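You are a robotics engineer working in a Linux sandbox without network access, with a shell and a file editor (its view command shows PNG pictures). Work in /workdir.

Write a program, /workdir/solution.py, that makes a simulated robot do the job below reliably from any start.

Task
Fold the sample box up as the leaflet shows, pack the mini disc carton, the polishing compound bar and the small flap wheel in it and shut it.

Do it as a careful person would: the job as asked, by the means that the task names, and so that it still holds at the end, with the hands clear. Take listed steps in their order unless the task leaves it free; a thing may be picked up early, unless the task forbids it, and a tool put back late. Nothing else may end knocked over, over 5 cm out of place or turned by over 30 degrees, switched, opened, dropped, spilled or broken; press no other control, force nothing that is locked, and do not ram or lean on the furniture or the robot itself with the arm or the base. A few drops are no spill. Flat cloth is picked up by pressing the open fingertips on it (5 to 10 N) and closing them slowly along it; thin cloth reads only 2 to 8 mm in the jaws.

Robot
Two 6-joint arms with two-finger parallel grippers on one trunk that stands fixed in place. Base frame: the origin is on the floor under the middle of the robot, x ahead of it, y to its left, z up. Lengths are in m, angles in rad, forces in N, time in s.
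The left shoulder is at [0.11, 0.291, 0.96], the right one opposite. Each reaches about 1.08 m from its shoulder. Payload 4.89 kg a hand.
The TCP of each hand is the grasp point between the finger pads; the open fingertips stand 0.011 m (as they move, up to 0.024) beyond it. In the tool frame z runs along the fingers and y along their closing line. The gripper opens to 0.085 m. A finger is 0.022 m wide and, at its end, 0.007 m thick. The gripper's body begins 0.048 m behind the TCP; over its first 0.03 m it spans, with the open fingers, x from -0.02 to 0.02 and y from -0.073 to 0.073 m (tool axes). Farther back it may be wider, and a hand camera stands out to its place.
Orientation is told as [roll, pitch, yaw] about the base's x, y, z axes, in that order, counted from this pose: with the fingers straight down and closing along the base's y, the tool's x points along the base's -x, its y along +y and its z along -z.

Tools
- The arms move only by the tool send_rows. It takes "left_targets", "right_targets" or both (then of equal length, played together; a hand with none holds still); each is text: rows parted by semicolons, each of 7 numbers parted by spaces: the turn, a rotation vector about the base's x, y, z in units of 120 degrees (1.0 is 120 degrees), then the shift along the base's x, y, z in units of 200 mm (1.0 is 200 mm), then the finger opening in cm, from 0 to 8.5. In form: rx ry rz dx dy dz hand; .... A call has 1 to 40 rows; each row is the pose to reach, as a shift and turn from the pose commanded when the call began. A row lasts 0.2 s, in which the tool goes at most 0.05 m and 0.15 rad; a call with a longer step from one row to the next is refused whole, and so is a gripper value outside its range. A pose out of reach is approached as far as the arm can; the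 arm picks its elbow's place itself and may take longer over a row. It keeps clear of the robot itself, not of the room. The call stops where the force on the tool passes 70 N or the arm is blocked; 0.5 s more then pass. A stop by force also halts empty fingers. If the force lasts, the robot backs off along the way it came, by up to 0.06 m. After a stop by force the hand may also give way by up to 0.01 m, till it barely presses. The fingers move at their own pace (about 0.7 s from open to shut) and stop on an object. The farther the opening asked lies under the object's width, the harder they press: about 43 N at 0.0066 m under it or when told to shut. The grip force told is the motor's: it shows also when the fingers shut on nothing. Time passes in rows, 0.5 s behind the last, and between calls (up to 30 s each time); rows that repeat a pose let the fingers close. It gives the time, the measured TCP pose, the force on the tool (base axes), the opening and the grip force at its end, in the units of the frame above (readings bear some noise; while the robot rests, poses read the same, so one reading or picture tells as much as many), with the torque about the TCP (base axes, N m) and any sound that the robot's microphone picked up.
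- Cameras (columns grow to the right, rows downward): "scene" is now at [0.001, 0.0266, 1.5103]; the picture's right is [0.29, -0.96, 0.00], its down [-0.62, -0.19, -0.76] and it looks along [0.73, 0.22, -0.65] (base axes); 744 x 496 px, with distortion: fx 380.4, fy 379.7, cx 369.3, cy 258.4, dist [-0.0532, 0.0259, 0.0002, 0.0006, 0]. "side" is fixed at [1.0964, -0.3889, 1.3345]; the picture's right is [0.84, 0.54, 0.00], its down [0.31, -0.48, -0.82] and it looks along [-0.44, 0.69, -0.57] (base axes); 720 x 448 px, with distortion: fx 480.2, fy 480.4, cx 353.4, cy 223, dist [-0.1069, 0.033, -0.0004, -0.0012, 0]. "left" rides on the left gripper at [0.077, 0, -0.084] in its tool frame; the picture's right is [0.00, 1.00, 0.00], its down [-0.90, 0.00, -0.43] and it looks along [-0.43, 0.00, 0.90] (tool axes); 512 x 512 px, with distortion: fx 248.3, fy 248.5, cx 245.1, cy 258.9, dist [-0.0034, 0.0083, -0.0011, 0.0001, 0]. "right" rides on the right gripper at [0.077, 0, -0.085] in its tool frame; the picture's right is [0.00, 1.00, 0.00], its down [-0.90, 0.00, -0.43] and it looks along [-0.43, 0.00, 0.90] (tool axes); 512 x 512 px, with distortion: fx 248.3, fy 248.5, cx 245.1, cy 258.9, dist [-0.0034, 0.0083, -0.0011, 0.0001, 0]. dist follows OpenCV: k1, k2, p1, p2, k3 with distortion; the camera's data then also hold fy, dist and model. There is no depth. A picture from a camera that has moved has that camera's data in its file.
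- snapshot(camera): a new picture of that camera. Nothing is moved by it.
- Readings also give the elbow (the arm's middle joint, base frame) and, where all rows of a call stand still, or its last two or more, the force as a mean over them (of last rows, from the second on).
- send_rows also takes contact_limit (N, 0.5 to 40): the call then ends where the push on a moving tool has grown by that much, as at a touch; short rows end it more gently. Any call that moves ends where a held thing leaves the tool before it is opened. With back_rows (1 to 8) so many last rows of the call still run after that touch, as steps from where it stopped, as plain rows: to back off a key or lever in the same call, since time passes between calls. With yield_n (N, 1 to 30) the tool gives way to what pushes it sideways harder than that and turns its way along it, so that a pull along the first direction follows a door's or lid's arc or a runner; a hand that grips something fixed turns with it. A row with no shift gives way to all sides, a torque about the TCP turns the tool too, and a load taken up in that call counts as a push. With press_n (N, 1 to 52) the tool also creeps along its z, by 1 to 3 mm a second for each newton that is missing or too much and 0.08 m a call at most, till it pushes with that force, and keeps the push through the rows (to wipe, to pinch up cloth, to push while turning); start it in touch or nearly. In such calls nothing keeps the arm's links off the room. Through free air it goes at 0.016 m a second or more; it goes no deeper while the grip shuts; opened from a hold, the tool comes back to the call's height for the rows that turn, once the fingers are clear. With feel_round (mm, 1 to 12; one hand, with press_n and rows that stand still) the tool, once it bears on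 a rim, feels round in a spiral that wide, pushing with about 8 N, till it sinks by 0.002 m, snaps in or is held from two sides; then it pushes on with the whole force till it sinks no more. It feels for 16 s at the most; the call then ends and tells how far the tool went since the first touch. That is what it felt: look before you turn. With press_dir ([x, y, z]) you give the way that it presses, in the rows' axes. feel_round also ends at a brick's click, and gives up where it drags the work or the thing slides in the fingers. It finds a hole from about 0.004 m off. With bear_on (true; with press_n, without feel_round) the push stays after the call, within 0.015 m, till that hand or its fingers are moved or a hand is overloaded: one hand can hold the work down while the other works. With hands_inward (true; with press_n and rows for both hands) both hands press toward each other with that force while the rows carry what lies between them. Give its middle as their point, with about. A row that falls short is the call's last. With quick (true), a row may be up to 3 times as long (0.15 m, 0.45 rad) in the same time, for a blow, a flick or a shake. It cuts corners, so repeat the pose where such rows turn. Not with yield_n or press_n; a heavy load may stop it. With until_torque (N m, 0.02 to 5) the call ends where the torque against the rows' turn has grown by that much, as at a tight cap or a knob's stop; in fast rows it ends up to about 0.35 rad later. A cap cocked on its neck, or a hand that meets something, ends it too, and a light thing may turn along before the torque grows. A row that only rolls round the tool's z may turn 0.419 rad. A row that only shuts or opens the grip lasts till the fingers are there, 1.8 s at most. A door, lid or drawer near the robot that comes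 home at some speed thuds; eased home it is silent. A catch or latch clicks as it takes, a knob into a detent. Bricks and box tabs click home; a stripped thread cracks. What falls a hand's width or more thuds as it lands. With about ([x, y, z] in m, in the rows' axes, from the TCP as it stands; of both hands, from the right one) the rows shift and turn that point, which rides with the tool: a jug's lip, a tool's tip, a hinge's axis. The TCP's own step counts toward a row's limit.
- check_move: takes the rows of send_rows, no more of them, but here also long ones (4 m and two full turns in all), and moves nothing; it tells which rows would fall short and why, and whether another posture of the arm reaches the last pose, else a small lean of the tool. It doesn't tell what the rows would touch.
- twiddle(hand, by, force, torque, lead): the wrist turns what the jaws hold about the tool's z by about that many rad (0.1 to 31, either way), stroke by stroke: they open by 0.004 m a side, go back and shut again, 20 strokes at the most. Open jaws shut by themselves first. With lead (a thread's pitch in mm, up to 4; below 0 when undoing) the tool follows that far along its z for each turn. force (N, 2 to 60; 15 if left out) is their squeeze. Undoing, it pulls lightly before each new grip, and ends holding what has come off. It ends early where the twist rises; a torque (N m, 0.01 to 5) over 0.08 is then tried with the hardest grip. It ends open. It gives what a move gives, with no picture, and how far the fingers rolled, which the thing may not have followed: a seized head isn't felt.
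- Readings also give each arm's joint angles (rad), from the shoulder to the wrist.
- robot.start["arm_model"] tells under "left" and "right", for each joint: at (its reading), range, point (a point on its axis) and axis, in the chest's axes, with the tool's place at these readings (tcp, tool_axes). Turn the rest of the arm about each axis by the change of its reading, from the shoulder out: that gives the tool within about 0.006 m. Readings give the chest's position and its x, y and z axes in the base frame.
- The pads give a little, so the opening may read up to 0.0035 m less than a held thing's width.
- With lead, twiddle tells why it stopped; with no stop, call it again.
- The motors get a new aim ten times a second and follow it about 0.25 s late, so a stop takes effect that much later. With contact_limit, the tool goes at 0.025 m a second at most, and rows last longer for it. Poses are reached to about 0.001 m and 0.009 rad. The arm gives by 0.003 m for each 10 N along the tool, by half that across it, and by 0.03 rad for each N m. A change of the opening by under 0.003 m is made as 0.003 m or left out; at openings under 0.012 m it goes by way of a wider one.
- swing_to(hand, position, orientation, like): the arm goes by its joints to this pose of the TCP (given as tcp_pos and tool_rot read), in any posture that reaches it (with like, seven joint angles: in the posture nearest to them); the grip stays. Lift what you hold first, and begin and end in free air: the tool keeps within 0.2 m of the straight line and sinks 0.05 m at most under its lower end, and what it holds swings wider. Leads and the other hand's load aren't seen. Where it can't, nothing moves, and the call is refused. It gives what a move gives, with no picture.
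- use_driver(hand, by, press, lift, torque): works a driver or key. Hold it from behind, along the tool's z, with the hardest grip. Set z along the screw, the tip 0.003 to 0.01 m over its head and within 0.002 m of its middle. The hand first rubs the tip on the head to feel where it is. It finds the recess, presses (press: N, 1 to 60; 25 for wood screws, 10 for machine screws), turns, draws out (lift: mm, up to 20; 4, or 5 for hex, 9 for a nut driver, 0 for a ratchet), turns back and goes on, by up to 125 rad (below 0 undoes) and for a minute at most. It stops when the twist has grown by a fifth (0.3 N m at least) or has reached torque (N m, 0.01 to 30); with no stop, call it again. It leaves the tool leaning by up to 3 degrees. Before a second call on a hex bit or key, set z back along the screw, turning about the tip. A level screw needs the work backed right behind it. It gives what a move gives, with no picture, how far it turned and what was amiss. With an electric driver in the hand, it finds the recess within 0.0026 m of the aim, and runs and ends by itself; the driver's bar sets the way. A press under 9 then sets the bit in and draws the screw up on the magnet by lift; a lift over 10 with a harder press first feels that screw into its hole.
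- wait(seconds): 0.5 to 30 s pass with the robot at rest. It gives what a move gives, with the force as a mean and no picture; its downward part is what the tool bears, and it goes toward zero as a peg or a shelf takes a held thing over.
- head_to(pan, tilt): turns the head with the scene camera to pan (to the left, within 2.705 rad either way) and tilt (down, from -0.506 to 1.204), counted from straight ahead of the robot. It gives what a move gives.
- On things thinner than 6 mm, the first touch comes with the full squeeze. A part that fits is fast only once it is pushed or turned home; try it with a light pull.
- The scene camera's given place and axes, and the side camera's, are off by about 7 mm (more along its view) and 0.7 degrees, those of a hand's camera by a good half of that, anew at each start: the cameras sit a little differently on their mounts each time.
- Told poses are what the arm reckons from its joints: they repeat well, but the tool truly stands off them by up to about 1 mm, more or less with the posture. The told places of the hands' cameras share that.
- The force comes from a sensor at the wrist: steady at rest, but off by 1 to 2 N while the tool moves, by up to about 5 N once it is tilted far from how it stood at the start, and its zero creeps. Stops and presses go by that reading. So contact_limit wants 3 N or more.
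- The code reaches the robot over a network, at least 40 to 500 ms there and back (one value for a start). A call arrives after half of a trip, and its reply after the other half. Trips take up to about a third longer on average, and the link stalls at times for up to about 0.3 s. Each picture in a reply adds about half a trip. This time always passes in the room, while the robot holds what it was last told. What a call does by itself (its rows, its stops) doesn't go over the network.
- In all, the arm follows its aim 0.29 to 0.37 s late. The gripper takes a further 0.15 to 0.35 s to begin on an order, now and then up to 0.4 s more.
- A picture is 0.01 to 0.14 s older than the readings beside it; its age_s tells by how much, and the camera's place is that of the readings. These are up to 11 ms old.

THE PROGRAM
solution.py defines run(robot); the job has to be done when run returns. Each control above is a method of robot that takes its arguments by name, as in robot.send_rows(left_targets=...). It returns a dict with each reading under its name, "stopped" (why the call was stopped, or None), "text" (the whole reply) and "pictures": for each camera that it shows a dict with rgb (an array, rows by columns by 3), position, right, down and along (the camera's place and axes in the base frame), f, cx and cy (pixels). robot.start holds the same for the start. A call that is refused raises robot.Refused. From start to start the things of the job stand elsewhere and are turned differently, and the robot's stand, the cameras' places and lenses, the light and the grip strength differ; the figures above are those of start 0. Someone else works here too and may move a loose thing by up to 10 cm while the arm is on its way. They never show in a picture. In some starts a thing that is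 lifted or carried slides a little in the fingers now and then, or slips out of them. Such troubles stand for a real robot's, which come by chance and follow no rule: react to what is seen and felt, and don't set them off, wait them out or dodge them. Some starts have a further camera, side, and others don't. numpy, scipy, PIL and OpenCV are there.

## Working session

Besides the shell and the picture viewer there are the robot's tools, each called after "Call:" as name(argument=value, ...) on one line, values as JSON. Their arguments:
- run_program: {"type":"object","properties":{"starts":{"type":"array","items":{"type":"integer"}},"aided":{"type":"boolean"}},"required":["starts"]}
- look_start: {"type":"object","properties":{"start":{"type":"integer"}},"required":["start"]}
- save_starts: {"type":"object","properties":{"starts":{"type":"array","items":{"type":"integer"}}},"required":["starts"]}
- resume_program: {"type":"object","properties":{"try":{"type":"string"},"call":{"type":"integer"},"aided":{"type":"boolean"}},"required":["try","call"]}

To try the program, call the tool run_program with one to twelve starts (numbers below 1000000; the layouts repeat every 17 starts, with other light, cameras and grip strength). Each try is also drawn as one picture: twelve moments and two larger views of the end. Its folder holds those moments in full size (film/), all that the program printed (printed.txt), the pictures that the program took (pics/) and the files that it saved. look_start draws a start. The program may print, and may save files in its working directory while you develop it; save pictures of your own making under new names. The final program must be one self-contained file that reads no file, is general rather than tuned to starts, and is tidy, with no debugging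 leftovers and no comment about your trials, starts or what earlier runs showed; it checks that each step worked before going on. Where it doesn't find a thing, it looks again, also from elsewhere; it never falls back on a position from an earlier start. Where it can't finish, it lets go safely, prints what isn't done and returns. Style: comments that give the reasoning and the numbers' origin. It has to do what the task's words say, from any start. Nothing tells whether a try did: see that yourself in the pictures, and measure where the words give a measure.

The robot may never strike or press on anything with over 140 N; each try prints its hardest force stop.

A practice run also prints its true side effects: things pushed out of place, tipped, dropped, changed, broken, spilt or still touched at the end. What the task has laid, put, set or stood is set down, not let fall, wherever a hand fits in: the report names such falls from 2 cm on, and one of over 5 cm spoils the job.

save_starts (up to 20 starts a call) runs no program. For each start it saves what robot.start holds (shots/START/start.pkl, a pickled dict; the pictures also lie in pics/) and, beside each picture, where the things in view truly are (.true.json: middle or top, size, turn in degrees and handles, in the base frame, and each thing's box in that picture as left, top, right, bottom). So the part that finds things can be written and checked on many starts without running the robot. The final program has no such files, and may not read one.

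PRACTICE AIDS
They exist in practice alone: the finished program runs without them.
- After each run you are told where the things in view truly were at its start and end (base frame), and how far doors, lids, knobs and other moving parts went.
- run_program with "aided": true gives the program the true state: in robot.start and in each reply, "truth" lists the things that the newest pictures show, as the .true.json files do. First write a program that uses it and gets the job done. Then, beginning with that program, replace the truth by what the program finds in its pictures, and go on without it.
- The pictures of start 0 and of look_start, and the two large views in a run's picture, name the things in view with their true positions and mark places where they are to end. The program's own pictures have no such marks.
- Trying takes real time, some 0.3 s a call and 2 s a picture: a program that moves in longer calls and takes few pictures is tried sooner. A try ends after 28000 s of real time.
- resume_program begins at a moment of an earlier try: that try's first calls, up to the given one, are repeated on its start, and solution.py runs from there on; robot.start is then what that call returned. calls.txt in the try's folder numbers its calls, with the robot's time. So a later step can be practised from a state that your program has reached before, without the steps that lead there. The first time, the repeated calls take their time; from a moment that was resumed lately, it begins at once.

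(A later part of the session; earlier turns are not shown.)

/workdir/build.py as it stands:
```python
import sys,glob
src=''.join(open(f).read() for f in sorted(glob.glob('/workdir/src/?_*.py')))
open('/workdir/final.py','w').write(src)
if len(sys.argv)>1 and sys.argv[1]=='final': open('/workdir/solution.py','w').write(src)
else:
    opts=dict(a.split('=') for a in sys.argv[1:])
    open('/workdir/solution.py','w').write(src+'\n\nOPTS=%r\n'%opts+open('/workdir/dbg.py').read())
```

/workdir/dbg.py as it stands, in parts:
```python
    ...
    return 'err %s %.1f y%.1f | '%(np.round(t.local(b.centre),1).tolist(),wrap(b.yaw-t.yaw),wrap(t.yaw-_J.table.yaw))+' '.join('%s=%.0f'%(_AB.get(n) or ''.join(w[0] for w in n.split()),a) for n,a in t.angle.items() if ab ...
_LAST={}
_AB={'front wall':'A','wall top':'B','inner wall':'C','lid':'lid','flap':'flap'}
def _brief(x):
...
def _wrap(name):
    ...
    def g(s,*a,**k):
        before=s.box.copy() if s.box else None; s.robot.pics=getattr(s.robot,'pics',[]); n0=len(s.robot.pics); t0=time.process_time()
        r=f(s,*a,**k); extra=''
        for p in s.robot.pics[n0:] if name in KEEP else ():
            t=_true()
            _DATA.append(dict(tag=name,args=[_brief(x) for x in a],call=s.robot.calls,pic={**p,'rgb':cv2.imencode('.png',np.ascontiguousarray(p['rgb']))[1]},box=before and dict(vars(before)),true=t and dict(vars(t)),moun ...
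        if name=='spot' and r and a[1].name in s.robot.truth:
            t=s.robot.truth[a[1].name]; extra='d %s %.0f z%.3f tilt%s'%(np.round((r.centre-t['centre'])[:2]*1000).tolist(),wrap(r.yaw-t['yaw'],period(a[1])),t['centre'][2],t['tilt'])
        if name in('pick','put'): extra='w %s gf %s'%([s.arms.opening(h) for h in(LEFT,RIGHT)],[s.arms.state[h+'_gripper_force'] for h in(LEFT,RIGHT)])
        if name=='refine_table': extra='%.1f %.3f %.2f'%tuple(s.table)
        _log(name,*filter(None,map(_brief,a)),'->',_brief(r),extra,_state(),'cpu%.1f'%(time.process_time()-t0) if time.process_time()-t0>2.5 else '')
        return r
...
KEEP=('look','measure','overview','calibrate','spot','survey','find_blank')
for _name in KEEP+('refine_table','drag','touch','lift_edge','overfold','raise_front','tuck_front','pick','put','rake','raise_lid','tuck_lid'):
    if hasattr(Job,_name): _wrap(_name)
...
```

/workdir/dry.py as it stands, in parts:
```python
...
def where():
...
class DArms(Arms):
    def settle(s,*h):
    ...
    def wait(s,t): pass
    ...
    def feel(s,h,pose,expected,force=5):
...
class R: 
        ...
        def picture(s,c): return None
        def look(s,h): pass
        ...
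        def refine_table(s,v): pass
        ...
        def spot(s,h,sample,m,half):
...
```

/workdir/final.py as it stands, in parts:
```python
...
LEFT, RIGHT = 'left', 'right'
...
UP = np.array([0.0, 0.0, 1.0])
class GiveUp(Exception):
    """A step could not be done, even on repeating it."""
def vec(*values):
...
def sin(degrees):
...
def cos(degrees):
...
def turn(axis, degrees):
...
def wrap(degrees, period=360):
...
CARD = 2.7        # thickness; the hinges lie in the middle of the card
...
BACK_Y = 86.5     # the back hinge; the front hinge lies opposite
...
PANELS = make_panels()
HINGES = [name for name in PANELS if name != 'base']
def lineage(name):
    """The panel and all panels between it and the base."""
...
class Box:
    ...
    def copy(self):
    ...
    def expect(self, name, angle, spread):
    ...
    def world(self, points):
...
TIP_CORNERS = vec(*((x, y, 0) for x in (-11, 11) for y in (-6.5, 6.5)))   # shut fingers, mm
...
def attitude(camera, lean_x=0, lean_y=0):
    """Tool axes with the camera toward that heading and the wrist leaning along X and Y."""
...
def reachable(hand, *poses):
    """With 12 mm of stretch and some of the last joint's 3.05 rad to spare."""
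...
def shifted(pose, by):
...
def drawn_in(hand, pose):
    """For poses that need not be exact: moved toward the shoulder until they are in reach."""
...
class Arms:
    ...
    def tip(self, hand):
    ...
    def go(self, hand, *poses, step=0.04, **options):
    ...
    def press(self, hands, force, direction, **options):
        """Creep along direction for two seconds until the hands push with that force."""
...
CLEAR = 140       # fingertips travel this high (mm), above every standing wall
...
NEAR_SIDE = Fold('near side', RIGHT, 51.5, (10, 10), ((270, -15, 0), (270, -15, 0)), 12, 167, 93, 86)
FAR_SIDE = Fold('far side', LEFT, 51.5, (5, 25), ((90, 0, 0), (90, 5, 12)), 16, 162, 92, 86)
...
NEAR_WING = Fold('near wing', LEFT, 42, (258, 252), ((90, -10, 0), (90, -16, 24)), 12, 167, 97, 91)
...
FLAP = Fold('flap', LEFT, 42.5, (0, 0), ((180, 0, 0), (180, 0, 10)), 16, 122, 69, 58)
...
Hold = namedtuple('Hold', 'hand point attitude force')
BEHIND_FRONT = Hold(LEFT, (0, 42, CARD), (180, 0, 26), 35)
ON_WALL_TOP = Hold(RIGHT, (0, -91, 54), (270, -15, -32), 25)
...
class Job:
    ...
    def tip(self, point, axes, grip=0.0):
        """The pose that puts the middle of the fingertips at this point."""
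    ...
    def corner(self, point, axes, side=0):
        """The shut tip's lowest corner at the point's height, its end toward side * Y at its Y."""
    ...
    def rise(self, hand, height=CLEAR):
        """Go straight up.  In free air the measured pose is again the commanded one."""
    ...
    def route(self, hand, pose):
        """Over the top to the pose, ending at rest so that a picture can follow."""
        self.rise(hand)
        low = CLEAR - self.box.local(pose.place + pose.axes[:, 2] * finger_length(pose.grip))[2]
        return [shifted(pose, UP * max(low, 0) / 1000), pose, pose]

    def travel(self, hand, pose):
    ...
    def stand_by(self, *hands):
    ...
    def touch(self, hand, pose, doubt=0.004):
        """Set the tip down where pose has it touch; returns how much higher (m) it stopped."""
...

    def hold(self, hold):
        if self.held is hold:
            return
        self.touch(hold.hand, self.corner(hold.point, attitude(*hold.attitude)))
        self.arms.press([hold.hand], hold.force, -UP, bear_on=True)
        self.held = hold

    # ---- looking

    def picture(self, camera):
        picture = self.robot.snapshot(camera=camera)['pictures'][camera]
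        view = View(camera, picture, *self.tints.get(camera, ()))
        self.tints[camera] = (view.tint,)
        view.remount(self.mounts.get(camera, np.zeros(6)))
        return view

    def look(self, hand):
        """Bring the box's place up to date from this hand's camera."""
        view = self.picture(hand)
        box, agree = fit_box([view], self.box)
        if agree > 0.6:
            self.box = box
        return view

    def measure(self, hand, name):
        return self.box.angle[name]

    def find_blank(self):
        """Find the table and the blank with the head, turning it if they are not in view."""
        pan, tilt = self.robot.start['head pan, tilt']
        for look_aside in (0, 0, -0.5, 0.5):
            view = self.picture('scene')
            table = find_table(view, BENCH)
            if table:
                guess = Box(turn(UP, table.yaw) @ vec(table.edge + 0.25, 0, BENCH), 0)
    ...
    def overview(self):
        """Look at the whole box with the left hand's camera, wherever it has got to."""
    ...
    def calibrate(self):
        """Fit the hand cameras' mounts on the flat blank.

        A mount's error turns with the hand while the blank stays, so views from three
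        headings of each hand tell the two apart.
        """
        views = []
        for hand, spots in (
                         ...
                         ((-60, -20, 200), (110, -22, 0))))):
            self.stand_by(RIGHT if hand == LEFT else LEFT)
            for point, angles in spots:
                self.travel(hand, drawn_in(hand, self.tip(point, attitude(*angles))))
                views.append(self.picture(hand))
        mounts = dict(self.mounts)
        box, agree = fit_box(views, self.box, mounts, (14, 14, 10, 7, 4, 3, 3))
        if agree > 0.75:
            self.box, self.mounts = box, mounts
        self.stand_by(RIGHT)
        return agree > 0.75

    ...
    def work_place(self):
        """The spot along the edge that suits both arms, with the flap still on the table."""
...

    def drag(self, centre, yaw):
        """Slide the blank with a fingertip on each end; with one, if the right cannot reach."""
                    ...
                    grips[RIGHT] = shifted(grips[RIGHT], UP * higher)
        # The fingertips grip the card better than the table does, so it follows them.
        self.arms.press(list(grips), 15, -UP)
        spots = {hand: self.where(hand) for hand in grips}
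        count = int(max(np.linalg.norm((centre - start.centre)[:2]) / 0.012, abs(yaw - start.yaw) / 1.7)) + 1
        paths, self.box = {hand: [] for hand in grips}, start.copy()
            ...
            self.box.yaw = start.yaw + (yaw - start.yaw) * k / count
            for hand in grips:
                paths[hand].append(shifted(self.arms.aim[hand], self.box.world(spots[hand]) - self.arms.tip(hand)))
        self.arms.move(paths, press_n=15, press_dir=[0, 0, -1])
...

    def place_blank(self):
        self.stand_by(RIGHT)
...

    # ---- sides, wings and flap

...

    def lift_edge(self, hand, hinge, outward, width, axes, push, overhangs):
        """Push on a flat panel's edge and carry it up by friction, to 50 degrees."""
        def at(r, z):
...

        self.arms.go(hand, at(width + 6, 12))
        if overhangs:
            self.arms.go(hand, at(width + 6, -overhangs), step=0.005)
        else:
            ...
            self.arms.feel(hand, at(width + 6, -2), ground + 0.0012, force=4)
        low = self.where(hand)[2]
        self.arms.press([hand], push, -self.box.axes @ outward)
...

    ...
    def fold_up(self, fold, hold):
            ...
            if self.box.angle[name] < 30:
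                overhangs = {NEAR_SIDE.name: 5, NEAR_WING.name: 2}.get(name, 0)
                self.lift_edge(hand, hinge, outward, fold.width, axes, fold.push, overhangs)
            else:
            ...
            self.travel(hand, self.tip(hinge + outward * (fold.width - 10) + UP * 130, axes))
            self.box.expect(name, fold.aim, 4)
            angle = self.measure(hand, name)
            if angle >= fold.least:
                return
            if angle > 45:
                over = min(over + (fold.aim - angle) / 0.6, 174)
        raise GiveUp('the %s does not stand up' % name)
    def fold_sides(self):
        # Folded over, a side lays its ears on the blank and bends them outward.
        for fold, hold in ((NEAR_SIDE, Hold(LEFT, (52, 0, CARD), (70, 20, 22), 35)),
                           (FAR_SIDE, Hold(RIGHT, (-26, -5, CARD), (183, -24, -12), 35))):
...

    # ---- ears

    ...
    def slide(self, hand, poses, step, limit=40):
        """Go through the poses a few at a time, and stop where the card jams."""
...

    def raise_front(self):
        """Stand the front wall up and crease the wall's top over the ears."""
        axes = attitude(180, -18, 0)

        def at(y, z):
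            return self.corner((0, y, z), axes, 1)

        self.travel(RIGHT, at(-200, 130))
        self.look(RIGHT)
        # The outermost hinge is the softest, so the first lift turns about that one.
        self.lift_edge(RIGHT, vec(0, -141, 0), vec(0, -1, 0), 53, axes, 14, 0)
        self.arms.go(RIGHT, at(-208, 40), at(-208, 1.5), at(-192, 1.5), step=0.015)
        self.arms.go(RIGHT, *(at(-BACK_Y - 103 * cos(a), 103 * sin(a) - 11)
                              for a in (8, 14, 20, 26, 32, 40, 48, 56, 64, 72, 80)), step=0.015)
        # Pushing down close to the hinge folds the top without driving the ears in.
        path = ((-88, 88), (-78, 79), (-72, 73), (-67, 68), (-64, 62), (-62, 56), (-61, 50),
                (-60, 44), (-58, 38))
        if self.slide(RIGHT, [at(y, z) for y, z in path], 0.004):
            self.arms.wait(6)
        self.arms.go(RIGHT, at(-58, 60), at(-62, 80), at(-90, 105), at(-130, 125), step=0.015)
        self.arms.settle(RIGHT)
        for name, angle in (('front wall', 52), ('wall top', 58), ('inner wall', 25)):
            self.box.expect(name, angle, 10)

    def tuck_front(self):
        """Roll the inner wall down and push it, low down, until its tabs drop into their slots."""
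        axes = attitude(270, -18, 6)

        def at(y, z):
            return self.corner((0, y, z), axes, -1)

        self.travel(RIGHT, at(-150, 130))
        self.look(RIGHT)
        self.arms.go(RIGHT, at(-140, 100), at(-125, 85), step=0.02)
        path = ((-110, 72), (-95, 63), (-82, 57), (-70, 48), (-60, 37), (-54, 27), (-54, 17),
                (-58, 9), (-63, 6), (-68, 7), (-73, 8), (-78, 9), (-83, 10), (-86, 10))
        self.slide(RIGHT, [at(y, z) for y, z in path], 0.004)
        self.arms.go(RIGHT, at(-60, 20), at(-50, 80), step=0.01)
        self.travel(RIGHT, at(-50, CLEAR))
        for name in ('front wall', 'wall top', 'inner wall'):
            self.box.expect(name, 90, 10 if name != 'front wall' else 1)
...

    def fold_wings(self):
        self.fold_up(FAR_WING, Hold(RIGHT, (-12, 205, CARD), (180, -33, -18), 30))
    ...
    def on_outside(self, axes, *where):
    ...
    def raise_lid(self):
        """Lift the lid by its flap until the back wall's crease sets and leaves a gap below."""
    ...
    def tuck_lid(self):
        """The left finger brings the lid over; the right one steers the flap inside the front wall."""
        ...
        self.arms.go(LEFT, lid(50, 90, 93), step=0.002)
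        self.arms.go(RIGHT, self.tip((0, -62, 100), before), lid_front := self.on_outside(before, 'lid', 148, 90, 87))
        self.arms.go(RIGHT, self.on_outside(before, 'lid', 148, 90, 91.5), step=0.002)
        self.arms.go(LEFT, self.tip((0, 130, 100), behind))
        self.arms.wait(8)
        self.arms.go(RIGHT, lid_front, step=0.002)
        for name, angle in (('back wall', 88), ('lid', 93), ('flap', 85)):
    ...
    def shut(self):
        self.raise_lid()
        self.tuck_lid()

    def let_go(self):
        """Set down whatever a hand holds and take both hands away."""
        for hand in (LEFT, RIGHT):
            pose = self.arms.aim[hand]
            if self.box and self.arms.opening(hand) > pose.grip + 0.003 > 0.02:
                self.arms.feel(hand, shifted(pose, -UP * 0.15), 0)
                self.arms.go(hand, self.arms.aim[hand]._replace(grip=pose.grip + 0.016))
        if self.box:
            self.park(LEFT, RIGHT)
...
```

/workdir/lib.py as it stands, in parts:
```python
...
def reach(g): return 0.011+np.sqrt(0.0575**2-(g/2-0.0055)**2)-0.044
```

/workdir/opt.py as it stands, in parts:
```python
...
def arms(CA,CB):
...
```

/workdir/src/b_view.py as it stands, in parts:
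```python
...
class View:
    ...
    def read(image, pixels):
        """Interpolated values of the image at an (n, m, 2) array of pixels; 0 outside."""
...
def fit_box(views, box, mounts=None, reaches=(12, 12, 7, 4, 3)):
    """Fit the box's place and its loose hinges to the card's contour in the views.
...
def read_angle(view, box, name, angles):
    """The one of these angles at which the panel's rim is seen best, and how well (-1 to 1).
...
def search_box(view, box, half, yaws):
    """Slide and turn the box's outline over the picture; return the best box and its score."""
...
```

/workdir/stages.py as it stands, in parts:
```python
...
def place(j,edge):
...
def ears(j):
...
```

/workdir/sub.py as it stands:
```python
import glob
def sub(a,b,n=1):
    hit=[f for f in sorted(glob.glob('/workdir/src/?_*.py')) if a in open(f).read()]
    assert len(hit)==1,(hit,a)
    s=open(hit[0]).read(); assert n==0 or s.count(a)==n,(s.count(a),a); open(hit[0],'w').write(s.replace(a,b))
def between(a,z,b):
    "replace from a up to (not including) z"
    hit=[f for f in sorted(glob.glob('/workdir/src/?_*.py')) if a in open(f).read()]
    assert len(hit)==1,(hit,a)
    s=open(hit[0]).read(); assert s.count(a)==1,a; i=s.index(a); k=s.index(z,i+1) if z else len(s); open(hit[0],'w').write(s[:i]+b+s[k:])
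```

```bash
cd /workdir && grep -E "touch|spot|put|pick|survey|lid" runs/049_start6/log.txt | cut -c1-150 | head -48; cat dry.py | head -70
```

```text
#9 18s touch left 0.021 -> -0.002001  err [-3.6, 4.5, 0.0] 0.4 y-32.1 |  
#11 23s touch right 0.0039 -> 0.0004511  err [-3.7, 4.5, -2.0] 0.5 y-32.1 |  
#20 46s touch left 0.0039 -> 0.0005  err [-1.6, 5.8, -2.0] 0.5 y-7.9 |  
#22 51s touch right 0.0039 -> 0.0003511  err [-1.7, 5.8, -2.0] 0.5 y-7.9 |  
#46 108s touch left -> 0.0001731  err [1.5, -0.6, -2.0] 0.1 y-2.3 |  
#65 159s touch right -> 0.0002684  err [-2.7, -2.0, -2.0] 1.2 y-3.4 |  
#83 208s touch right -> 0.0006439  err [4.1, 0.5, -2.0] -0.5 y-2.8 |  
#104 269s touch right -> -0.0006381  err [4.0, 0.8, -2.0] 0.4 y-2.9 |  
#117 306s touch left -> -3.219e-05  err [-1.3, 0.1, -2.0] 0.7 y-3.3 |  
#129 339s touch left -> -0.0001322  err [-0.4, -1.1, -2.0] 0.1 y-3.3 |  
#164 413s touch right -> 0.001808  err [0.7, 4.3, -2.0] 0.3 y-3.8 | fw=46 wt=66 iw=55 
#170 429s touch right -> -0.0001997  err [1.8, 2.5, -2.0] 0.3 y-3.8 | ffe=91 
#188 476s touch right -> -0.0001564  err [6.2, 1.0, -2.0] -0.0 y-3.5 |  
#216 550s survey mini disc carton -> F([26.0, -525.0] 57 0.89)  err [5.8, 3.9, -2.0] 0.2 y-6.3 | wt=57 iw=46 
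#219 555s spot right mini disc carton 0.14 -> F([24.0, -526.0] 57 0.90) d [-1.0, -2.0] 1 z0.750 tilt0 err [5.8, 3.9, -2.0] 0.2 y-6.3 |  
#221 557s spot right mini disc carton 0.14 -> F([24.0, -526.0] 57 0.91) d [-1.0, -2.0] 1 z0.750 tilt0 err [5.8, 3.9, -2.0] 0.2 y-6.3 |  
#224 564s pick mini disc carton -> G(right 15 0) w [0.0, 0.0551] gf [32.5, 38.6] err [5.8, 3.9, -2.0] 0.2 y-6.3 |  
#234 582s spot right mini disc carton 0.1 ->   err [5.5, 4.5, -2.0] 0.4 y-6.5 | fw=43 
#234 582s put mini disc carton G(right 15 0) ->  w [0.0, 0.0629] gf [32.7, 0.1] err [5.5, 4.5, -2.0] 0.4 y-6.5 |  
#239 590s survey mini disc carton -> F([36.0, -16.0] 90 0.87)  err [5.5, 4.6, -2.0] 0.4 y-6.5 |  
#242 596s spot right polishing compound bar 0.14 -> F([153.0, -582.0] -177 0.91) d [2.0, -2.0] 0 z0.750 tilt0 err [5.5, 4.2, -2.0] 0.2 y-6.2 |  
#244 599s spot right polishing compound bar 0.14 -> F([153.0, -582.0] -177 0.90) d [2.0, -2.0] 0 z0.750 tilt0 err [5.5, 4.2, -2.0] 0.2 y-6.2 |  
#247 606s pick polishing compound bar -> G(right 15 0) w [0.0, 0.0359] gf [31.8, 38.8] err [5.5, 4.2, -2.0] 0.2 y-6.2 |  
#256 623s spot right polishing compound bar 0.1 -> F([-7.0, 44.0] 180 0.70) d [-6.0, -2.0] 0 z0.753 tilt0 err [5.7, 4.4, -2.0] 0.3 y-6.3 | fw=51 
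#256 623s put polishing compound bar G(right 15 0) ->  w [0.0, 0.0439] gf [31.6, 0.0] err [5.7, 4.4, -2.0] 0.3 y-6.3 |  
#259 630s spot right small flap wheel 0.14 -> F([318.0, -504.0] 6 0.91) d [1.0, -2.0] 0 z0.750 tilt0 err [5.7, 4.1, -2.0] 0.2 y-6.2 |  
#261 632s spot right small flap wheel 0.14 -> F([318.0, -504.0] 6 0.92) d [1.0, -2.0] 0 z0.750 tilt0 err [5.7, 4.1, -2.0] 0.2 y-6.2 |  
#264 640s pick small flap wheel -> G(right 15 0) w [0.0, 0.0497] gf [31.9, 38.8] err [5.7, 4.1, -2.0] 0.2 y-6.2 |  
#273 656s spot right small flap wheel 0.1 ->   err [5.7, 4.4, -2.0] 0.3 y-6.3 | fw=44 wt=55 
#273 656s put small flap wheel G(right 15 0) ->  w [0.0, 0.0585] gf [32.0, 0.1] err [5.7, 4.4, -2.0] 0.3 y-6.3 |  
#278 665s survey small flap wheel -> F([-32.0, -18.0] 6 0.72)  err [5.5, 4.4, -2.0] 0.4 y-6.5 |  
#281 674s touch right -> -0.003966  err [5.7, 4.3, -2.0] 0.2 y-6.3 | fw=40 wt=69 iw=55 
#287 690s   dwell [[2.0, -2.0, -2.0], [-3.0, -5.0, 24.0]] err [5.0, 0.8, -2.0] 0.2 y-6.2 | fw=32 wt=79 iw=48 lid=17 ffe=87
#290 697s raise_lid ->   err [4.9, -0.0, -2.0] -0.0 y-6.0 | fw=30 wt=81 iw=46 lid=4 
#310 745s   dwell [[-4.0, -0.0, 1.0], [-2.0, 0.0, 8.0]] err [4.1, -1.7, -2.0] -0.2 y-5.8 | wt=69 iw=58 bw=88 lid=91 flap=-18 nfe=92
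#314 754s tuck_lid ->   err [4.1, -1.7, -2.0] -0.3 y-5.8 | fw=40 wt=57 iw=46 bw=49 lid=54 flap=4 nfe=88 nw=-5 
#315 757s END err [4.1, -1.8, -2.0] -0.3 y-5.8 | bw=49 lid=54 flap=4 ns=89 nbe=90 nw=-5 fw=96
import sys,glob,pickle,inspect,json
exec(''.join(open(f).read() for f in sorted(glob.glob('src/?_*.py'))))
import kin
from lib import flatpose
def things(i):
    T={}
    for f in glob.glob(f'shots/{i}/pics/*.true.json'):
        d=json.load(open(f))
        for t in (d if isinstance(d,list) else d['things']): T[t['name']]=t
    return T
LOG={}
def where():
    fr=[f for f in inspect.stack(0) if f.filename=='<string>' and f.function not in('go','move','travel','rise','<module>','run','feel','touch')]
    loc=lambda f:f.frame.f_locals
    name=next((loc(f).get('name') or getattr(loc(f).get('sample'),'name',None) for f in fr if loc(f).get('name') or loc(f).get('sample')),'')
    return '/'.join(f.function for f in fr[::-1])+' '+str(name)
class DArms(Arms):
    def settle(s,*h):
        if s.aim[LEFT].place is None: Arms.settle(s,*h)
    def wait(s,t): pass
    def force(s,h): return np.zeros(3)
    def move(s,paths,step=0.04,**o):
        rows={h:s.between(s.aim[h],p,max(step,0.02)) for h,p in paths.items()}
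        n=max(map(len,rows.values())); w=where(); e=LOG.setdefault(w,[9,'',0,'',9,''])
        for k in range(n):
            for h,r in rows.items():
                s.aim[h]=r[min(k,len(r)-1)]
                sp,q=spare_reach(h,s.aim[h])
                if sp<e[0]: e[0:2]=sp,h[0]
                if abs(q)>e[2]: e[2:4]=abs(q),h[0]
            if k%2==0 or k==n-1:
                c=kin.clearance(s.aim[LEFT],s.aim[RIGHT])
                if c[0]<e[4]: e[4:6]=c[0],c[1]+'-'+c[2]
        return True
    def feel(s,h,pose,expected,force=5):
        if expected==0: s.go(h,pose); return False
        s.go(h,pose._replace(place=vec(*pose.place[:2],expected-0.0015))); return True
class R: 
    Refused=KeyError
def dry(i):
    LOG.clear()
    r=R(); r.start=pickle.load(open(f'shots/{i}/start.pkl','rb')); T=things(i)
    c,y=flatpose({'truth':list(T.values())})
    class D(Job):
        def picture(s,c): return None
        def look(s,h): pass
        def measure(s,h,n,*a,**k): return s.box.angle[n]
        def refine_table(s,v): pass
        def holds(s,h,x): return True
        def spot(s,h,sample,m,half):
            s.seen[sample]=Found(vec(*m[:2],0.74),s.seen[sample].yaw if not s.in_box(m) else s.box.yaw,1); return s.seen[sample]
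        def find_blank(s):
            tb=find_table(View('scene',r.start['pictures']['scene']),0.74); s.table=tb._replace(edge=tb.edge+0.015); s.box=Box(c,np.degrees(y))
    g=globals(); keep=g['fit_box'],g['search_box'],g['find_sample']
    g['fit_box']=lambda v,b,*a:(b,1.0); g['search_box']=lambda v,b,*a:(b,1.0)
    g['find_sample']=lambda v,S,m,h:Found(vec(*T[S.name]['centre'][:2],0.74),T[S.name]['yaw'],1.0)
    j=D(r); j.arms=DArms(r)
    cg=j.choose_grasp
    def choose(S):
        x=cg(S); print('   ',S.name[:9],x and (x.hand,x.lean,round(np.degrees(np.arcsin(x.pose.axes[2,1])))),end=''); return x
    j.choose_grasp=choose
    print('start',i,end='')
    try:
        for _,st in STEPS: getattr(j,st.__name__)()
        j.let_go()
    except GiveUp as e: print('GIVEUP',e)
    print()
    g['fit_box'],g['search_box'],g['find_sample']=keep
    for w,e in LOG.items():
        if e[0]<0.006 or e[2]>2.85 or e[4]<0.004: print('  %-55s'%w[-55:],'slack %.3f%s'%tuple(e[:2]) if e[0]<0.006 else '','q6 %.2f%s'%tuple(e[2:4]) if e[2]>2.85 else '','clear %.3f %s'%tuple(e[4:]) if e[4]<0.004 else '')
```

```bash
cd /workdir && python3 - <<'E'
from sub import *
sub("BEHIND_FRONT = Hold(LEFT, (0, 42, CARD), (180, 0, 26), 35)","BEHIND_FRONT = Hold(LEFT, (0, 68, CARD), (180, 0, 35), 50)")
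between("    def hold(self, hold):","    # ---- looking",'''    def sight(self, hand, point, axes):
        """Hover over a point of the box and look, for the box may have been moved meanwhile."""
        self.travel(hand, self.corner((point[0], point[1], CLEAR), axes))
        return self.look(hand)

    def hold(self, hold):
        if self.held is hold:
            return
        axes = attitude(*hold.attitude)
        self.sight(hold.hand, hold.point, axes)
        # Once packing has begun, the box need no longer lie at the edge.
        if not self.seen and not self.lies_well(2.5):
            self.bring_to_edge()
        self.touch(hold.hand, self.corner(hold.point, axes))
        self.arms.press([hold.hand], hold.force, -UP, bear_on=True)
        self.held = hold

''')
between("    def look(self, hand):","    def find_blank",'''    def look(self, hand):
        """Bring the box's place up to date from this hand's camera."""
        view = self.picture(hand)
        box, agree = fit_box([view], self.box)
        if agree < 0.7 and not self.held:
            moved = search_box(view, self.box, 0.13, self.box.yaw + np.arange(-32, 33, 4))[0]
            box, agree = max((box, agree), fit_box([view], moved), key=lambda fit: fit[1])
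        if agree > 0.6:
            self.box = box
        return view

    def measure(self, hand, name, lowest=0):
        """The panel's angle as this hand's camera sees it; lowest if it is not made out."""
        angle, score = read_angle(self.look(hand), self.box, name, np.arange(lowest, 120, 1.5))
        self.box.expect(name, *((angle, 2) if score > 0.15 else (lowest, 10)))
        return self.box.angle[name]

''')
between("    def drag(self, centre, yaw):","        # The fingertips grip the card",'''    def lies_well(self, slack=1):
        miss = (self.work_place() - self.box.centre) @ turn(UP, self.table.yaw) / slack
        return (abs(miss[0]) < 0.008 and -0.01 < miss[1] < 0.03
                and abs(wrap(self.table.yaw - self.box.yaw)) < 2.5 * slack)

    def drag(self):
        """Slide the blank with a fingertip on each end; with one, if the right cannot reach."""
        square = turn(UP, self.table.yaw - self.box.yaw)
        grips = {LEFT: ((0, 230, CARD), square @ attitude(150, 0, 10))}
        on_base = (-40, -60, CARD) if self.box.angle['near side'] < 30 else (-10, -20, CARD)
        for lean in range(-15, -36, -5):
            pose = self.corner(on_base, square @ attitude(190, lean, -10))
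            if reachable(RIGHT, pose, shifted(pose, UP * CLEAR / 1000)):
                grips[RIGHT] = on_base, square @ attitude(190, lean, -10)
                break
        else:
            grips = {LEFT: ((0, 40, CARD), grips[LEFT][1])}
        self.sight(LEFT, *grips[LEFT])
        for hand, grip in grips.items():
            higher = self.touch(hand, self.corner(*grip), 3 * self.box.level_spread + 0.003)
            if self.box.level_spread > 0.001:
                self.box.centre[2] += higher
                self.box.level_spread = 0.0003
        # The card lags the fingers by a tenth or more; the edge is approached warily.
        start, axes = self.box, turn(UP, self.table.yaw)
        miss = (self.work_place() - start.centre) @ axes
        way = axes @ (miss + np.clip(miss * 0.12, -0.012, 0.02))
        swing = wrap(self.table.yaw - start.yaw) * 1.12 * (RIGHT in grips)
''')
between("        count = int(max(np.linalg.norm((centre - start.centre)[:2])","            for hand in grips:\n                paths",'''        count = int(max(np.linalg.norm(way) / 0.012, abs(swing) / 1.7)) + 1
        paths, self.box = {hand: [] for hand in grips}, start.copy()
        for k in range(1, count + 1):
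            self.box.centre, self.box.yaw = start.centre + way * k / count, start.yaw + swing * k / count
''')
between("    def place_blank(self):","    # ---- sides, wings",'''    def bring_to_edge(self):
        self.stand_by(RIGHT)
        for _ in range(7):
            self.refine_table(self.overview())
            if self.lies_well() and self.box.level_spread < 0.001:
                return self.stand_by(LEFT)
            self.drag()
        raise GiveUp('the box could not be laid along the table\\'s edge')

    def place_blank(self):
        for _ in range(2):
            self.bring_to_edge()
            if self.calibrate():
                return
        raise GiveUp('the blank does not match its cutting pattern')

''')
sub('''            self.stand_by(RIGHT if hand == LEFT else LEFT)
            for point, angles in spots:
                self.travel(hand, drawn_in(hand, self.tip(point, attitude(*angles))))
                views.append(self.picture(hand))
''','''            for point, angles in spots:
                self.travel(hand, drawn_in(hand, self.tip(point, attitude(*angles))))
                views.append(self.picture(hand))
            self.stand_by(hand)
''')
sub('''        self.stand_by(RIGHT)
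        return agree > 0.75''','''        return agree > 0.75''')
sub('''    def lift_edge(self, hand, hinge, outward, width, axes, push, overhangs):
        """Push on a flat panel's edge and carry it up by friction, to 50 degrees."""''','''    def lift_edge(self, hand, hinge, outward, width, axes, push, depth=2):
        """Push on a flat panel's edge and carry it up by friction, to 50 degrees.

        The tip stands on the table or, where the panel overhangs it, that much deeper.
        """''')
between("        if overhangs:\n","        low = self.where",'''        self.arms.feel(hand, at(width + 6, -depth), self.corner((0, 0, 0), axes).place[2] + 0.0012, force=4)
''')
sub('''                overhangs = {NEAR_SIDE.name: 5, NEAR_WING.name: 2}.get(name, 0)
                self.lift_edge(hand, hinge, outward, fold.width, axes, fold.push, overhangs)''','''                self.lift_edge(hand, hinge, outward, fold.width, axes, fold.push, 5 if fold is NEAR_SIDE else 2)''')
sub('''            self.box.expect(name, fold.aim, 4)
            angle = self.measure(hand, name)
''','''            self.box.expect(name, fold.aim, 4)
            # Folded over, a side lays its ears on the blank and bends them outward.
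            for ear in (other for other in HINGES if PANELS[other].parent == name):
                self.box.expect(ear, -35, 6)
            angle = self.measure(hand, name)
''')
between("        # Folded over, a side lays its ears on the blank and bends them outward.\n        for fold, hold","    # ---- ears",'''        self.fold_up(NEAR_SIDE, Hold(LEFT, (52, 0, CARD), (70, 20, 22), 35))
        self.stand_by(RIGHT)
        self.stand_by(LEFT)
        self.fold_up(FAR_SIDE, Hold(RIGHT, (-26, -5, CARD), (183, -24, -12), 35))
        self.stand_by(LEFT)

''')
sub('''            angle = self.measure(hand, name)
            if angle >= 80:''','''            angle = self.measure(hand, name, -45)
            if angle >= 80:''')
between("    def raise_front(self):","    def fold_wings",'''    def raise_front(self):
        """Stand the front wall up and crease the wall's top over the ears."""
        axes = attitude(180, -18, 0)

        def at(y, z):
            return self.corner((0, y, z), axes, 1)

        self.travel(RIGHT, at(-200, 130))
        self.look(RIGHT)
        if self.box.angle['front wall'] < 20:
            # The outermost hinge is the softest, so the first lift turns about that one.
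            self.lift_edge(RIGHT, vec(0, -141, 0), vec(0, -1, 0), 53, axes, 14)
        self.arms.go(RIGHT, at(-208, 40), at(-208, 1.5), at(-192, 1.5), step=0.015)
        self.arms.go(RIGHT, *(at(-BACK_Y - 103 * cos(a), 103 * sin(a) - 11)
                              for a in (8, 14, 20, 26, 32, 40, 48, 56, 64, 72, 80)), step=0.015)
        # Pushing down close to the hinge folds the top without driving the ears in.
        path = ((-88, 88), (-78, 79), (-72, 73), (-67, 68), (-64, 62), (-62, 56), (-61, 50),
                (-60, 44), (-58, 38))
        if self.slide(RIGHT, [at(y, z) for y, z in path], 0.004):
            self.arms.wait(6)
        self.arms.go(RIGHT, at(-58, 60), at(-62, 80), at(-90, 105), at(-130, 125), step=0.015)
        self.arms.settle(RIGHT)
        self.expect_front(52, 58, 16, spread=8)

    def tuck_front(self, extra):
        """Roll the inner wall down and push it, low down, until its tabs drop into their slots.

        The tabs scrape over the floor, which takes some 20 N.  The wall is home at
        Y = -81; the path goes on from there by what the arm and the box give.
        """
        axes = attitude(270, -18, 6)

        def at(y, z):
            return self.corner((0, y, z), axes, -1)

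        self.travel(RIGHT, at(-150, 130))
        self.look(RIGHT)
        self.arms.go(RIGHT, at(-140, 100), at(-125, 85), step=0.02)
        path = ((-110, 72), (-95, 63), (-82, 57), (-70, 48), (-60, 37), (-54, 27), (-54, 17), (-58, 9),
                (-63, 5), (-68, 5), (-73, 6), (-78, 7), (-83, 8), (-88, 9), (-92, 9.5), (-96 - extra, 10))
        self.slide(RIGHT, [at(y, z) for y, z in path], 0.004)
        self.arms.go(RIGHT, at(-60, 14), at(-50, 80), step=0.01)
        self.arms.settle(RIGHT)
        self.travel(RIGHT, at(-50, CLEAR))
        self.expect_front(90, 85, 95, spread=2)

    def expect_front(self, *angles, spread):
        for name, angle in zip(('front wall', 'wall top', 'inner wall'), angles):
            self.box.expect(name, angle, spread)

    def fold_front(self):
        self.hold(BEHIND_FRONT)
        for attempt in range(4):
            if attempt % 2 == 0:
                self.raise_front()
                if self.measure(RIGHT, 'front wall') < 25:
                    self.expect_front(0, 0, 5, spread=8)
                    self.raise_front()
            self.tuck_front(2 * attempt)
            # Unless the tabs hold it, the wall springs back to about 50 degrees.
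            if self.measure(RIGHT, 'front wall') > 78:
                break
            self.expect_front(50, 60, 45, spread=8)
        else:
            raise GiveUp('the front wall does not lock')
        # A push on the wall's top seats the tabs fully.
        self.touch(RIGHT, self.corner((0, -83, 54), attitude(270, -15, 0)), 0.006)
        self.arms.press([RIGHT], 25, -UP)
        for name in (name for name in HINGES if 'back wall' not in lineage(name)):
            self.box.expect(name, 90, 1)
        self.stand_by(RIGHT, LEFT)

''')
sub('''        self.rise(hand)
        self.spot(hand, sample, self.box.world((*sample.slot, 0)), 0.1)
''','''        self.travel(hand, drawn_in(hand, self.tip((-20, -20, 230), attitude(180, -25, 0))))
        self.look(hand)
        self.spot(hand, sample, self.box.world((*sample.slot, 0)), 0.1)
''')
sub('''        self.arms.go(RIGHT, self.tip((0, -62, 100), before), lid_front := self.on_outside(before, 'lid', 148, 90, 87))
''','''        above = self.on_outside(before, 'lid', 148, 90, 87)
        self.arms.go(RIGHT, self.tip((0, -62, 100), before), above)
''')
sub("self.arms.go(RIGHT, lid_front, step=0.002)","self.arms.go(RIGHT, above, step=0.002)")
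sub('''        self.raise_lid()
        self.tuck_lid()
''','''        self.raise_lid()
        for _ in range(3):
            self.tuck_lid()
            self.travel(RIGHT, drawn_in(RIGHT, self.tip((-60, -20, 170), attitude(180, -25, 0))))
            if self.measure(RIGHT, 'lid') > 87:
                return
            # Unless the flap holds it, the lid springs half open.
            for name, angle in (('back wall', 50), ('lid', 54), ('flap', FLAP.aim)):
                self.box.expect(name, angle, 6)
        raise GiveUp('the lid does not stay shut')
''')
E
sed -i "s/for _name in KEEP+('refine_table','drag',/for _name in KEEP+('refine_table','drag','hold',/" dbg.py
python3 - <<'E'
s=open('/workdir/dbg.py').read()
s=s.replace("""        if name=='refine_table'""","""        if name=='hold':
            if s.robot.calls==c0: return r
            h=a[0].hand; extra='z%.1f'%(s.where(h)[2]+(TIP_CORNERS@s.arms.aim[h].axes.T)[:,2].min()-a[0].point[2])
        if name=='refine_table'""").replace("t0=time.process_time()\n","t0=time.process_time(); c0=s.robot.calls\n",1)
s=s.replace("for p in s.robot.pics[n0:] if name in KEEP else ():","for p in s.robot.pics[n0:] if name in KEEP and not (name=='look' and _IN[0]) else ():")
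s=s.replace("        r=f(s,*a,**k); extra=''\n","        _IN[0]+=name=='measure'; r=f(s,*a,**k); extra=''; _IN[0]-=name=='measure'\n        if name=='look' and _IN[0]: return r\n")
s=s.replace("_LAST={}\n","_LAST={}; _IN=[0]\n")
open('/workdir/dbg.py','w').write(s)
E
python3 build.py && python3 dry.py 0 7 10 3 6 13 2>&1 | cut -c1-140
```

```text
/workdir/kin.py:15: RuntimeWarning: invalid value encountered in arccos
  b=np.arctan2(zz,u)+np.arccos((A2**2+Lc**2-A3**2)/(2*A2*Lc))
start 0    mini disc ('left', 22, 0)    polishing ('left', 22, -5)    small fla ('right', 22, 0)
  fold_wings/fold_up/overfold near wing                     clear -0.027 elbow-upper
start 7    mini disc ('right', 22, 0)    polishing None    polishing ('left', 15, 0)    small fla None    small fla ('left', 22, 0)
  fold_wings/fold_up/overfold near wing                     clear -0.057 elbow-elbow
start 10    mini disc ('left', 15, 0)    polishing ('left', 15, 0)    small fla ('left', 22, 0)
start 3    mini disc ('right', 15, 0)    polishing ('right', 15, 0)    small fla ('right', 15, 0)
start 6    mini disc ('right', 15, 0)    polishing ('right', 15, 0)    small fla ('right', 15, 0)
start 13    mini disc ('right', 15, 0)    polishing ('right', 15, 0)    small fla ('right', 15, 0)
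```

```bash
cd /workdir && cat kin.py; grep -n "^def \|^[A-Z_]* *=" geo.py; sed -n 1,40p opt3.py
```

```text
import numpy as np
from lib import *
BASE={'left':np.array([0.06,0.42,0.96]),'right':np.array([0.06,-0.42,0.96])}
A2,A3,D4,D5,D6=0.425,0.3922,0.1333,0.0997,0.142
def ik(h,p,R):
    """returns dict: stretch (m left), points, q6"""
    s=1 if h=='left' else -1
    z=R[:,2]; w=p-D6*z-0.1*z*0; w=p-(D6+0.0996)*z if False else p-0.242*z
    v=w-BASE[h]; r=np.hypot(v[0],v[1]); a=np.arctan2(v[1],v[0])+s*np.arcsin(min(1,D4/r))
    e=np.array([np.cos(a),np.sin(a),0]); n=np.array([-np.sin(a),np.cos(a),0])
    k=np.cross(z,n); k/=np.linalg.norm(k)   # wrist1 -> wrist2
    w1=w-D5*k
    d=w1-BASE[h]; u,zz=d@e,d[2]; L=np.hypot(u,zz)
    Lc=min(L,A2+A3-1e-6)
    b=np.arctan2(zz,u)+np.arccos((A2**2+Lc**2-A3**2)/(2*A2*Lc))
    el=BASE[h]+A2*(np.cos(b)*e+np.array([0,0,np.sin(b)]))
    q6=np.arctan2(-R[:,0]@np.cross(z,k),-R[:,0]@k)
    return dict(slack=A2+A3-L,w2=w,w1=w1,f=w1+s*D4*n,el=el,n=s*n,k=k,q6=q6,sh=BASE[h])
def capsules(h,p,R,g=0):
    j=ik(h,p,R); z=R[:,2]; x=R[:,0]; y=R[:,1]; n=j['n']
    wy=0.055+0.15*g
    C=[(p+z*0.012,p-z*0.02,0.014+g/2),(p-z*0.065+y*wy,p-z*0.065-y*wy,0.016),(p-z*0.03,p-z*0.07,0.025+g/2),
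       (p-z*0.09,j['w2']-z*0.02,0.042),(p-z*0.095+x*0.078,p-z*0.095-x*0.045,0.026),
       (j['w2'],j['w1'],0.045),(j['w1']-n*0.02,j['f']+n*0.02,0.046),(j['f'],j['el'],0.045),
       (j['el']+n*0.02,j['el']-n*0.16,0.062),(j['el']-n*0.137,j['sh']-n*0.137,0.056)]
    return C,j
NAMES='tip knuckle link body cam w2 w1 fore elbow upper'.split()
def segd(a,b,c,d):
    t=np.linspace(0,1,12)[:,None]; P=a+(b-a)*t; v=d-c
    s=np.clip((P-c)@v/(v@v),0,1)[:,None]
    return np.linalg.norm(P-c-s*v,axis=1).min()
def clearance(l,r):
    CL,_=capsules('left',*l); CR,_=capsules('right',*r)
    return min((segd(a,b,c,d)-r1-r2,NAMES[i],NAMES[j]) for i,(a,b,r1) in enumerate(CL) for j,(c,d,r2) in enumerate(CR))
if __name__=='__main__':
    for h,p,r,q,el in [('left',[0.5376,0.4616,1.0468],[-0.002,0,0.004],-0.368,[0.044,0.4059,1.3851]),('right',[0.5558,-0.0731,1.0278],[0.002,0,0],0.386,[0.1601,-0.3721,1.37]),('left',[0.8779,-0.1586,0.9991],[-0.003,-0.613,-0.002],0.468,[0.4059,0.197,1.067]),('left',[0.8793,-0.07,1.0003],[0,-0.607,-0.002],0.387,[0.3741,0.256,1.1951])]:
        j=ik(h,np.array(p),rpy2R(r)); print(j['slack'],j['q6'],q,j['el'],el,j['w2'],j['w1'])
    import pickle
    m=pickle.load(open('shots/0/start.pkl','rb'))['arm_model']
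    for h in m:
        P=np.array(m[h]['point']);A=np.array(m[h]['axis'])
        def dist(i,j):
            c=np.cross(A[i],A[j]); d=P[j]-P[i]
            return abs(d@c)/np.linalg.norm(c) if np.linalg.norm(c)>0.1 else np.linalg.norm(np.cross(d,A[i]))
        print(dist(1,3),dist(3,4),dist(4,6),(P[6]-P[0])@A[1],m[h]['tcp'][2]-P[5][2])
6:def rect(x0,x1,y0,y1): return [(x0,y0),(x1,y0),(x1,y1),(x0,y1)]
7:P={'base':(None,None,None,rect(-91.5,91.5,-86.5,86.5)),
19:def pose(n,A):
24:def outline(n,step=6):
31:OUT={n:outline(n) for n in P}
32:def cloud(A,skip=()):
38:def boxes(g):
50:BN='f1 k1 f2 k2 link knuck body cam sbox'.split()
51:def dist(pts,p,R,g):
56:def skin(p,R,g):
62:LAY={'near':Lay((0.575+.103,0.12),0),'far':Lay((0.65+.103,0.12),0),'hard':Lay(V(0.06,-0.42)+rz(D(45))[:2,:2]@V(0.872+.103,0.22),45)}
63:def tcp(tip,O,g=0,back=0): return V(*tip)-O[:,2]*(reach(g/1000)*1000-back)
64:def armclear(lay,a,b):
70:def check(tag,worker,holder,skip=()):
82:def arcpt(H,u,r,a):
86:def foldW(n,H,u,w,O,A,amax):
90:def earW(n,sx,sy,O,A,lean=0):
96:def holder(h,x,y,O): return (h,tcp((x,y,5),O),O,0)
from opt import *
S={'nside':92,'fside':92,'nfe':-25,'nbe':-25,'ffe':-25,'fbe':-25}
F={**S,'ffe':88,'fbe':88}
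def show(tag,h,W,Hd,skip):
    print(tag,' '.join('%s %.0f'%kv for kv in terms(h,W,Hd,skip).items()))
if __name__=='__main__':
  show('nside','right',foldW('nside',(-91.5,10),(-1,0),51.5,orient(270,-16,0),{},153),H((45,5,75,18,20),'left'),('nside',))
  A={'nside':92,'nfe':-25,'nbe':-25}
  for w in((90,0,0),(90,8,14),(90,10,10)): show('fside','left',foldW('fside',(91.5,15),(1,0),51.5,orient(*w),A,153),H((-22,5,183,-20,-10)),('fside',))
  for Hd in((-20,-35,180,-28,0),(-22,-10,180,-28,-3),(-22,5,183,-24,-10)):
    for w in((90,0,0),(60,0,3),(90,4,4)): show('ffe %s%s'%(Hd,w),'left',earW('ffe',1,-1,orient(*w),S),H(Hd),('ffe',))
    for w in((90,0,8),(180,3,12)): show('fbe %s'%(w,),'left',earW('fbe',1,1,orient(*w),S),H(Hd),('fbe',))
  show('nbe','left',earW('nbe',-1,1,orient(180,0,10),F),H((-10,-55,165,-18,-25)),('nbe',))
  show('nfe','right',earW('nfe',-1,-1,orient(185,-12,-12),{**F,'nbe':88}),H((0,55,180,0,20),'left'),('nfe',))
```

```bash
cd /workdir && sed -n 1,62p geo.py; cat opt.py | head -40; cat lay.py | head -30
```

```text
import numpy as np
from lib import *
import kin
from fold import orient,V
# name: parent, hinge point, outward direction, outline
def rect(x0,x1,y0,y1): return [(x0,y0),(x1,y0),(x1,y1),(x0,y1)]
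P={'base':(None,None,None,rect(-91.5,91.5,-86.5,86.5)),
 'front':('base',(0,-86.5),(0,-1),rect(-92.5,92.5,-137.7,-86.5)),
 'top':('front',(0,-137.7),(0,-1),rect(-91,91,-144.3,-137.7)),
 'inner':('top',(0,-144.3),(0,-1),rect(-88,88,-195,-144.3)),
 'back':('base',(0,86.5),(0,1),rect(-91,91,86.5,137.7)),
 'lid':('back',(0,137.7),(0,1),rect(-87,87,137.7,300.5)),
 'flap':('lid',(0,300.5),(0,1),[(-82,300.5),(82,300.5),(70,343),(-70,343)])}
for s,n in((-1,'n'),(1,'f')):
    P[n+'side']=('base',(s*91.5,0),(s,0),rect(s*91.5,s*143,-83,83))
    P[n+'fe']=(n+'side',(0,-83),(0,-1),rect(s*94.5,s*141,-143,-83))
    P[n+'be']=(n+'side',(0,83),(0,1),rect(s*94.5,s*141,83,141))
    P[n+'wing']=('lid',(s*87,0),(s,0),[(s*87,143),(s*115,160),(s*129,190),(s*129,277),(s*87,293)])
def pose(n,A):
    par,h,u,_=P[n]
    if par is None: return np.eye(3),np.zeros(3)
    R,t=pose(par,A); k=np.cross([*u,0],[0,0,1.]); Q=Rot.from_rotvec(k*D(A.get(n,0))).as_matrix(); h=V(*h,1.4)
    return R@Q,R@(h-Q@h)+t
def outline(n,step=6):
    o=np.array(P[n][3],float); pts=[]
    for a,b in zip(o,np.roll(o,-1,0)):
        k=int(np.ceil(np.linalg.norm(b-a)/step)); pts+=[a+(b-a)*i/k for i in range(k)]
    pts=np.array(pts); c=pts.mean(0)
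    pts=np.vstack([pts,c+(pts[::2]-c)*0.66,c+(pts[::4]-c)*0.33])
    return np.c_[pts,np.full(len(pts),1.4)]
OUT={n:outline(n) for n in P}
def cloud(A,skip=()):
    out=[];names=[]
    for n in P:
        if n in skip: continue
        R,t=pose(n,A); out.append(OUT[n]@R.T+t); names+=[n]*len(OUT[n])
    return np.vstack(out),names
def boxes(g):
    # tool frame mm, lo/hi corners; g mm
    e=reach(g/1000)*1000; B=[]
    for s in(-1,1):
        y=sorted([s*g/2,s*(g/2+12.5)]); B.append((-11,y[0],e-42,11,y[1],e-5))
        y=sorted([s*g/2,s*(g/2+25-g*0.02)]); B.append((-14,y[0],e-55,14,y[1],e-42))
    B.append((-19,-(42+g*.39),-48,19,42+g*.39,e-55 if g<30 else -44))
    B.append((-19,-(63+g*.14),-90,19,63+g*.14,-48))
    B.append((-38,-38,-200,38,38,-80))
    B.append((38,-25,-120,97,25,-76))
    B.append((-57,-25,-126,-35,25,-76))
    return np.array(B,float)
BN='f1 k1 f2 k2 link knuck body cam sbox'.split()
def dist(pts,p,R,g):
    """pts, p in mm same frame"""
    q=(pts-p)@R; B=boxes(g)
    d=np.maximum(B[None,:,:3]-q[:,None],q[:,None]-B[None,:,3:])
    return np.linalg.norm(np.maximum(d,0),axis=2)+np.minimum(d.max(2),0)
def skin(p,R,g):
    B=boxes(g); t=np.array([(a,b,c) for a in(0,.5,1) for b in(0,.25,.5,.75,1) for c in(0,.33,.66,1)])
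    return (B[:,None,:3]+t[None]*(B[:,3:]-B[:,:3])[:,None]).reshape(-1,3)@R.T+p
class Lay:
    def __init__(s,c,yaw): s.c=V(*c,0.74); s.B=rz(D(yaw))
    def w(s,p,R): return s.c+s.B@p/1000,s.B@R
LAY={'near':Lay((0.575+.103,0.12),0),'far':Lay((0.65+.103,0.12),0),'hard':Lay(V(0.06,-0.42)+rz(D(45))[:2,:2]@V(0.872+.103,0.22),45)}
from geo import *
import sys
def segs(C): return np.array([c[0] for c in C]),np.array([c[1] for c in C]),np.array([c[2] for c in C])
T=np.linspace(0,1,8)[None,:,None,None]
MASK=np.array([[i>4 or j>4 or (i==3 and j==3) for j in range(10)] for i in range(10)])
def arms(CA,CB):
    a,b,r=segs(CA);c,d,q=segs(CB)
    Pp=a[:,None,None]+(b-a)[:,None,None]*T; v=d-c
    s=np.clip(((Pp-c)*v).sum(-1)/(v*v).sum(-1),0,1)
    return (np.linalg.norm(Pp-c-s[...,None]*v,axis=-1).min(1)-r[:,None]-q)[MASK].min()*1000
CC={}
def cl(A,skip):
    k=(tuple(sorted(A.items())),skip)
    if k not in CC:
        c,n=cloud(A,skip); CC[k]=c[c[:,2]>3][::2] if (c[:,2]>3).sum()>2 else np.array([[0,0,-500.]])
    return CC[k]
def terms(h,W,Hd,skip):
    t={}
    t['work']=min(dist(cl(A,()),p,R,g)[:,[1,3,4,5,6,7,8]].min()+4 for p,R,g,A in W)
    t['workf']=min(dist(cl(A,skip),p,R,g)[:,[0,2]].min()+6 for p,R,g,A in W)
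    t['hold']=min(dist(cl(A,()),*Hd[1:]).min() for p,R,g,A in W)
    sk=skin(*Hd[1:])[::2]
    t['low']=min(skin(p,R,g)[240:,2].min() for p,R,g in [W[0][:3],Hd[1:]])
    t['hands']=min(min(dist(sk,p,R,g).min(),dist(skin(p,R,g)[::2],*Hd[1:]).min()) for p,R,g,A in W)-5
    t['arms']=t['slackW']=t['slackH']=t['q6']=999
    for n,lay in LAY.items():
        CB,jb=kin.capsules(Hd[0],*lay.w(*Hd[1:3]),0)
        t['slackH']=min(t['slackH'],jb['slack']*1000); t['q6']=min(t['q6'],(2.8-abs(jb['q6']))*100+15)
        for p,R,g,A in W[::2]:
            CA,ja=kin.capsules(h,*lay.w(p,R),g/1000)
            t['arms']=min(t['arms'],arms(CA,CB)-10); t['slackW']=min(t['slackW'],ja['slack']*1000); t['q6']=min(t['q6'],(2.8-abs(ja['q6']))*100+15)
    return t
def search(tag,make,lo,hi,n=900,seed=0):
    rng=np.random.default_rng(seed); lo=np.array(lo,float); hi=np.array(hi,float)
    def f(x):
        t=terms(*make(x)); v=np.array(list(t.values())); return -np.log(np.exp(-np.minimum(v,60)/5).sum())*5,t
    X=[lo+(hi-lo)*rng.random(len(lo)) for _ in range(n//4)]; S=[f(x)[0] for x in X]
    for it in range(n*3//4):
        o=np.argsort(S)[::-1][:12]; a,b,c=rng.choice(o,3,replace=False)
        x=np.clip(X[a]+(X[b]-X[c])*0.6+(hi-lo)*0.04*rng.normal(size=len(lo)),lo,hi); X.append(x); S.append(f(x)[0])
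import pickle,glob,json,time
exec(''.join(open('src/'+f).read() for f in('a_base.py','b_view.py','c_items.py','d_arms.py','e_job.py')))
from lib import flatpose
def things(i):
    T={}
    for f in glob.glob(f'shots/{i}/pics/*.true.json'):
        d=json.load(open(f))
        for t in (d if isinstance(d,list) else d['things']): T[t['name']]=t
    return T
if __name__=='__main__':
  for i in range(17):
    st=pickle.load(open(f'shots/{i}/start.pkl','rb')); T=things(i)
    c,y=flatpose({'truth':list(T.values())}); y=np.degrees(y)
    v=View('scene',st['pictures']['scene']); tb=find_table(v,0.74); tb=tb._replace(edge=tb.edge+0.015)
    A=turn(UP,tb.yaw); j=Job.__new__(Job); j.table=tb; j.box=Box(c,y); w=j.work_place()
    f=lambda p:'(%4.0f %4.0f)'%tuple(((np.array(p)@A)[:2]-vec(tb.edge,0))*1000)
    print('%2d yaw %5.1f edge %.3f left %.2f Rsh %s blank %s %4.0f work %s'%(i,*tb,f(SHOULDER[RIGHT]),f(c),wrap(y-tb.yaw),f(w)),*[f(T[s.name]['centre']) for s in SAMPLES],[ (n[:8],f(t['centre'])) for n,t in T.items() if 'sample box' not in n and n not in [s.name for s in SAMPLES]])
```

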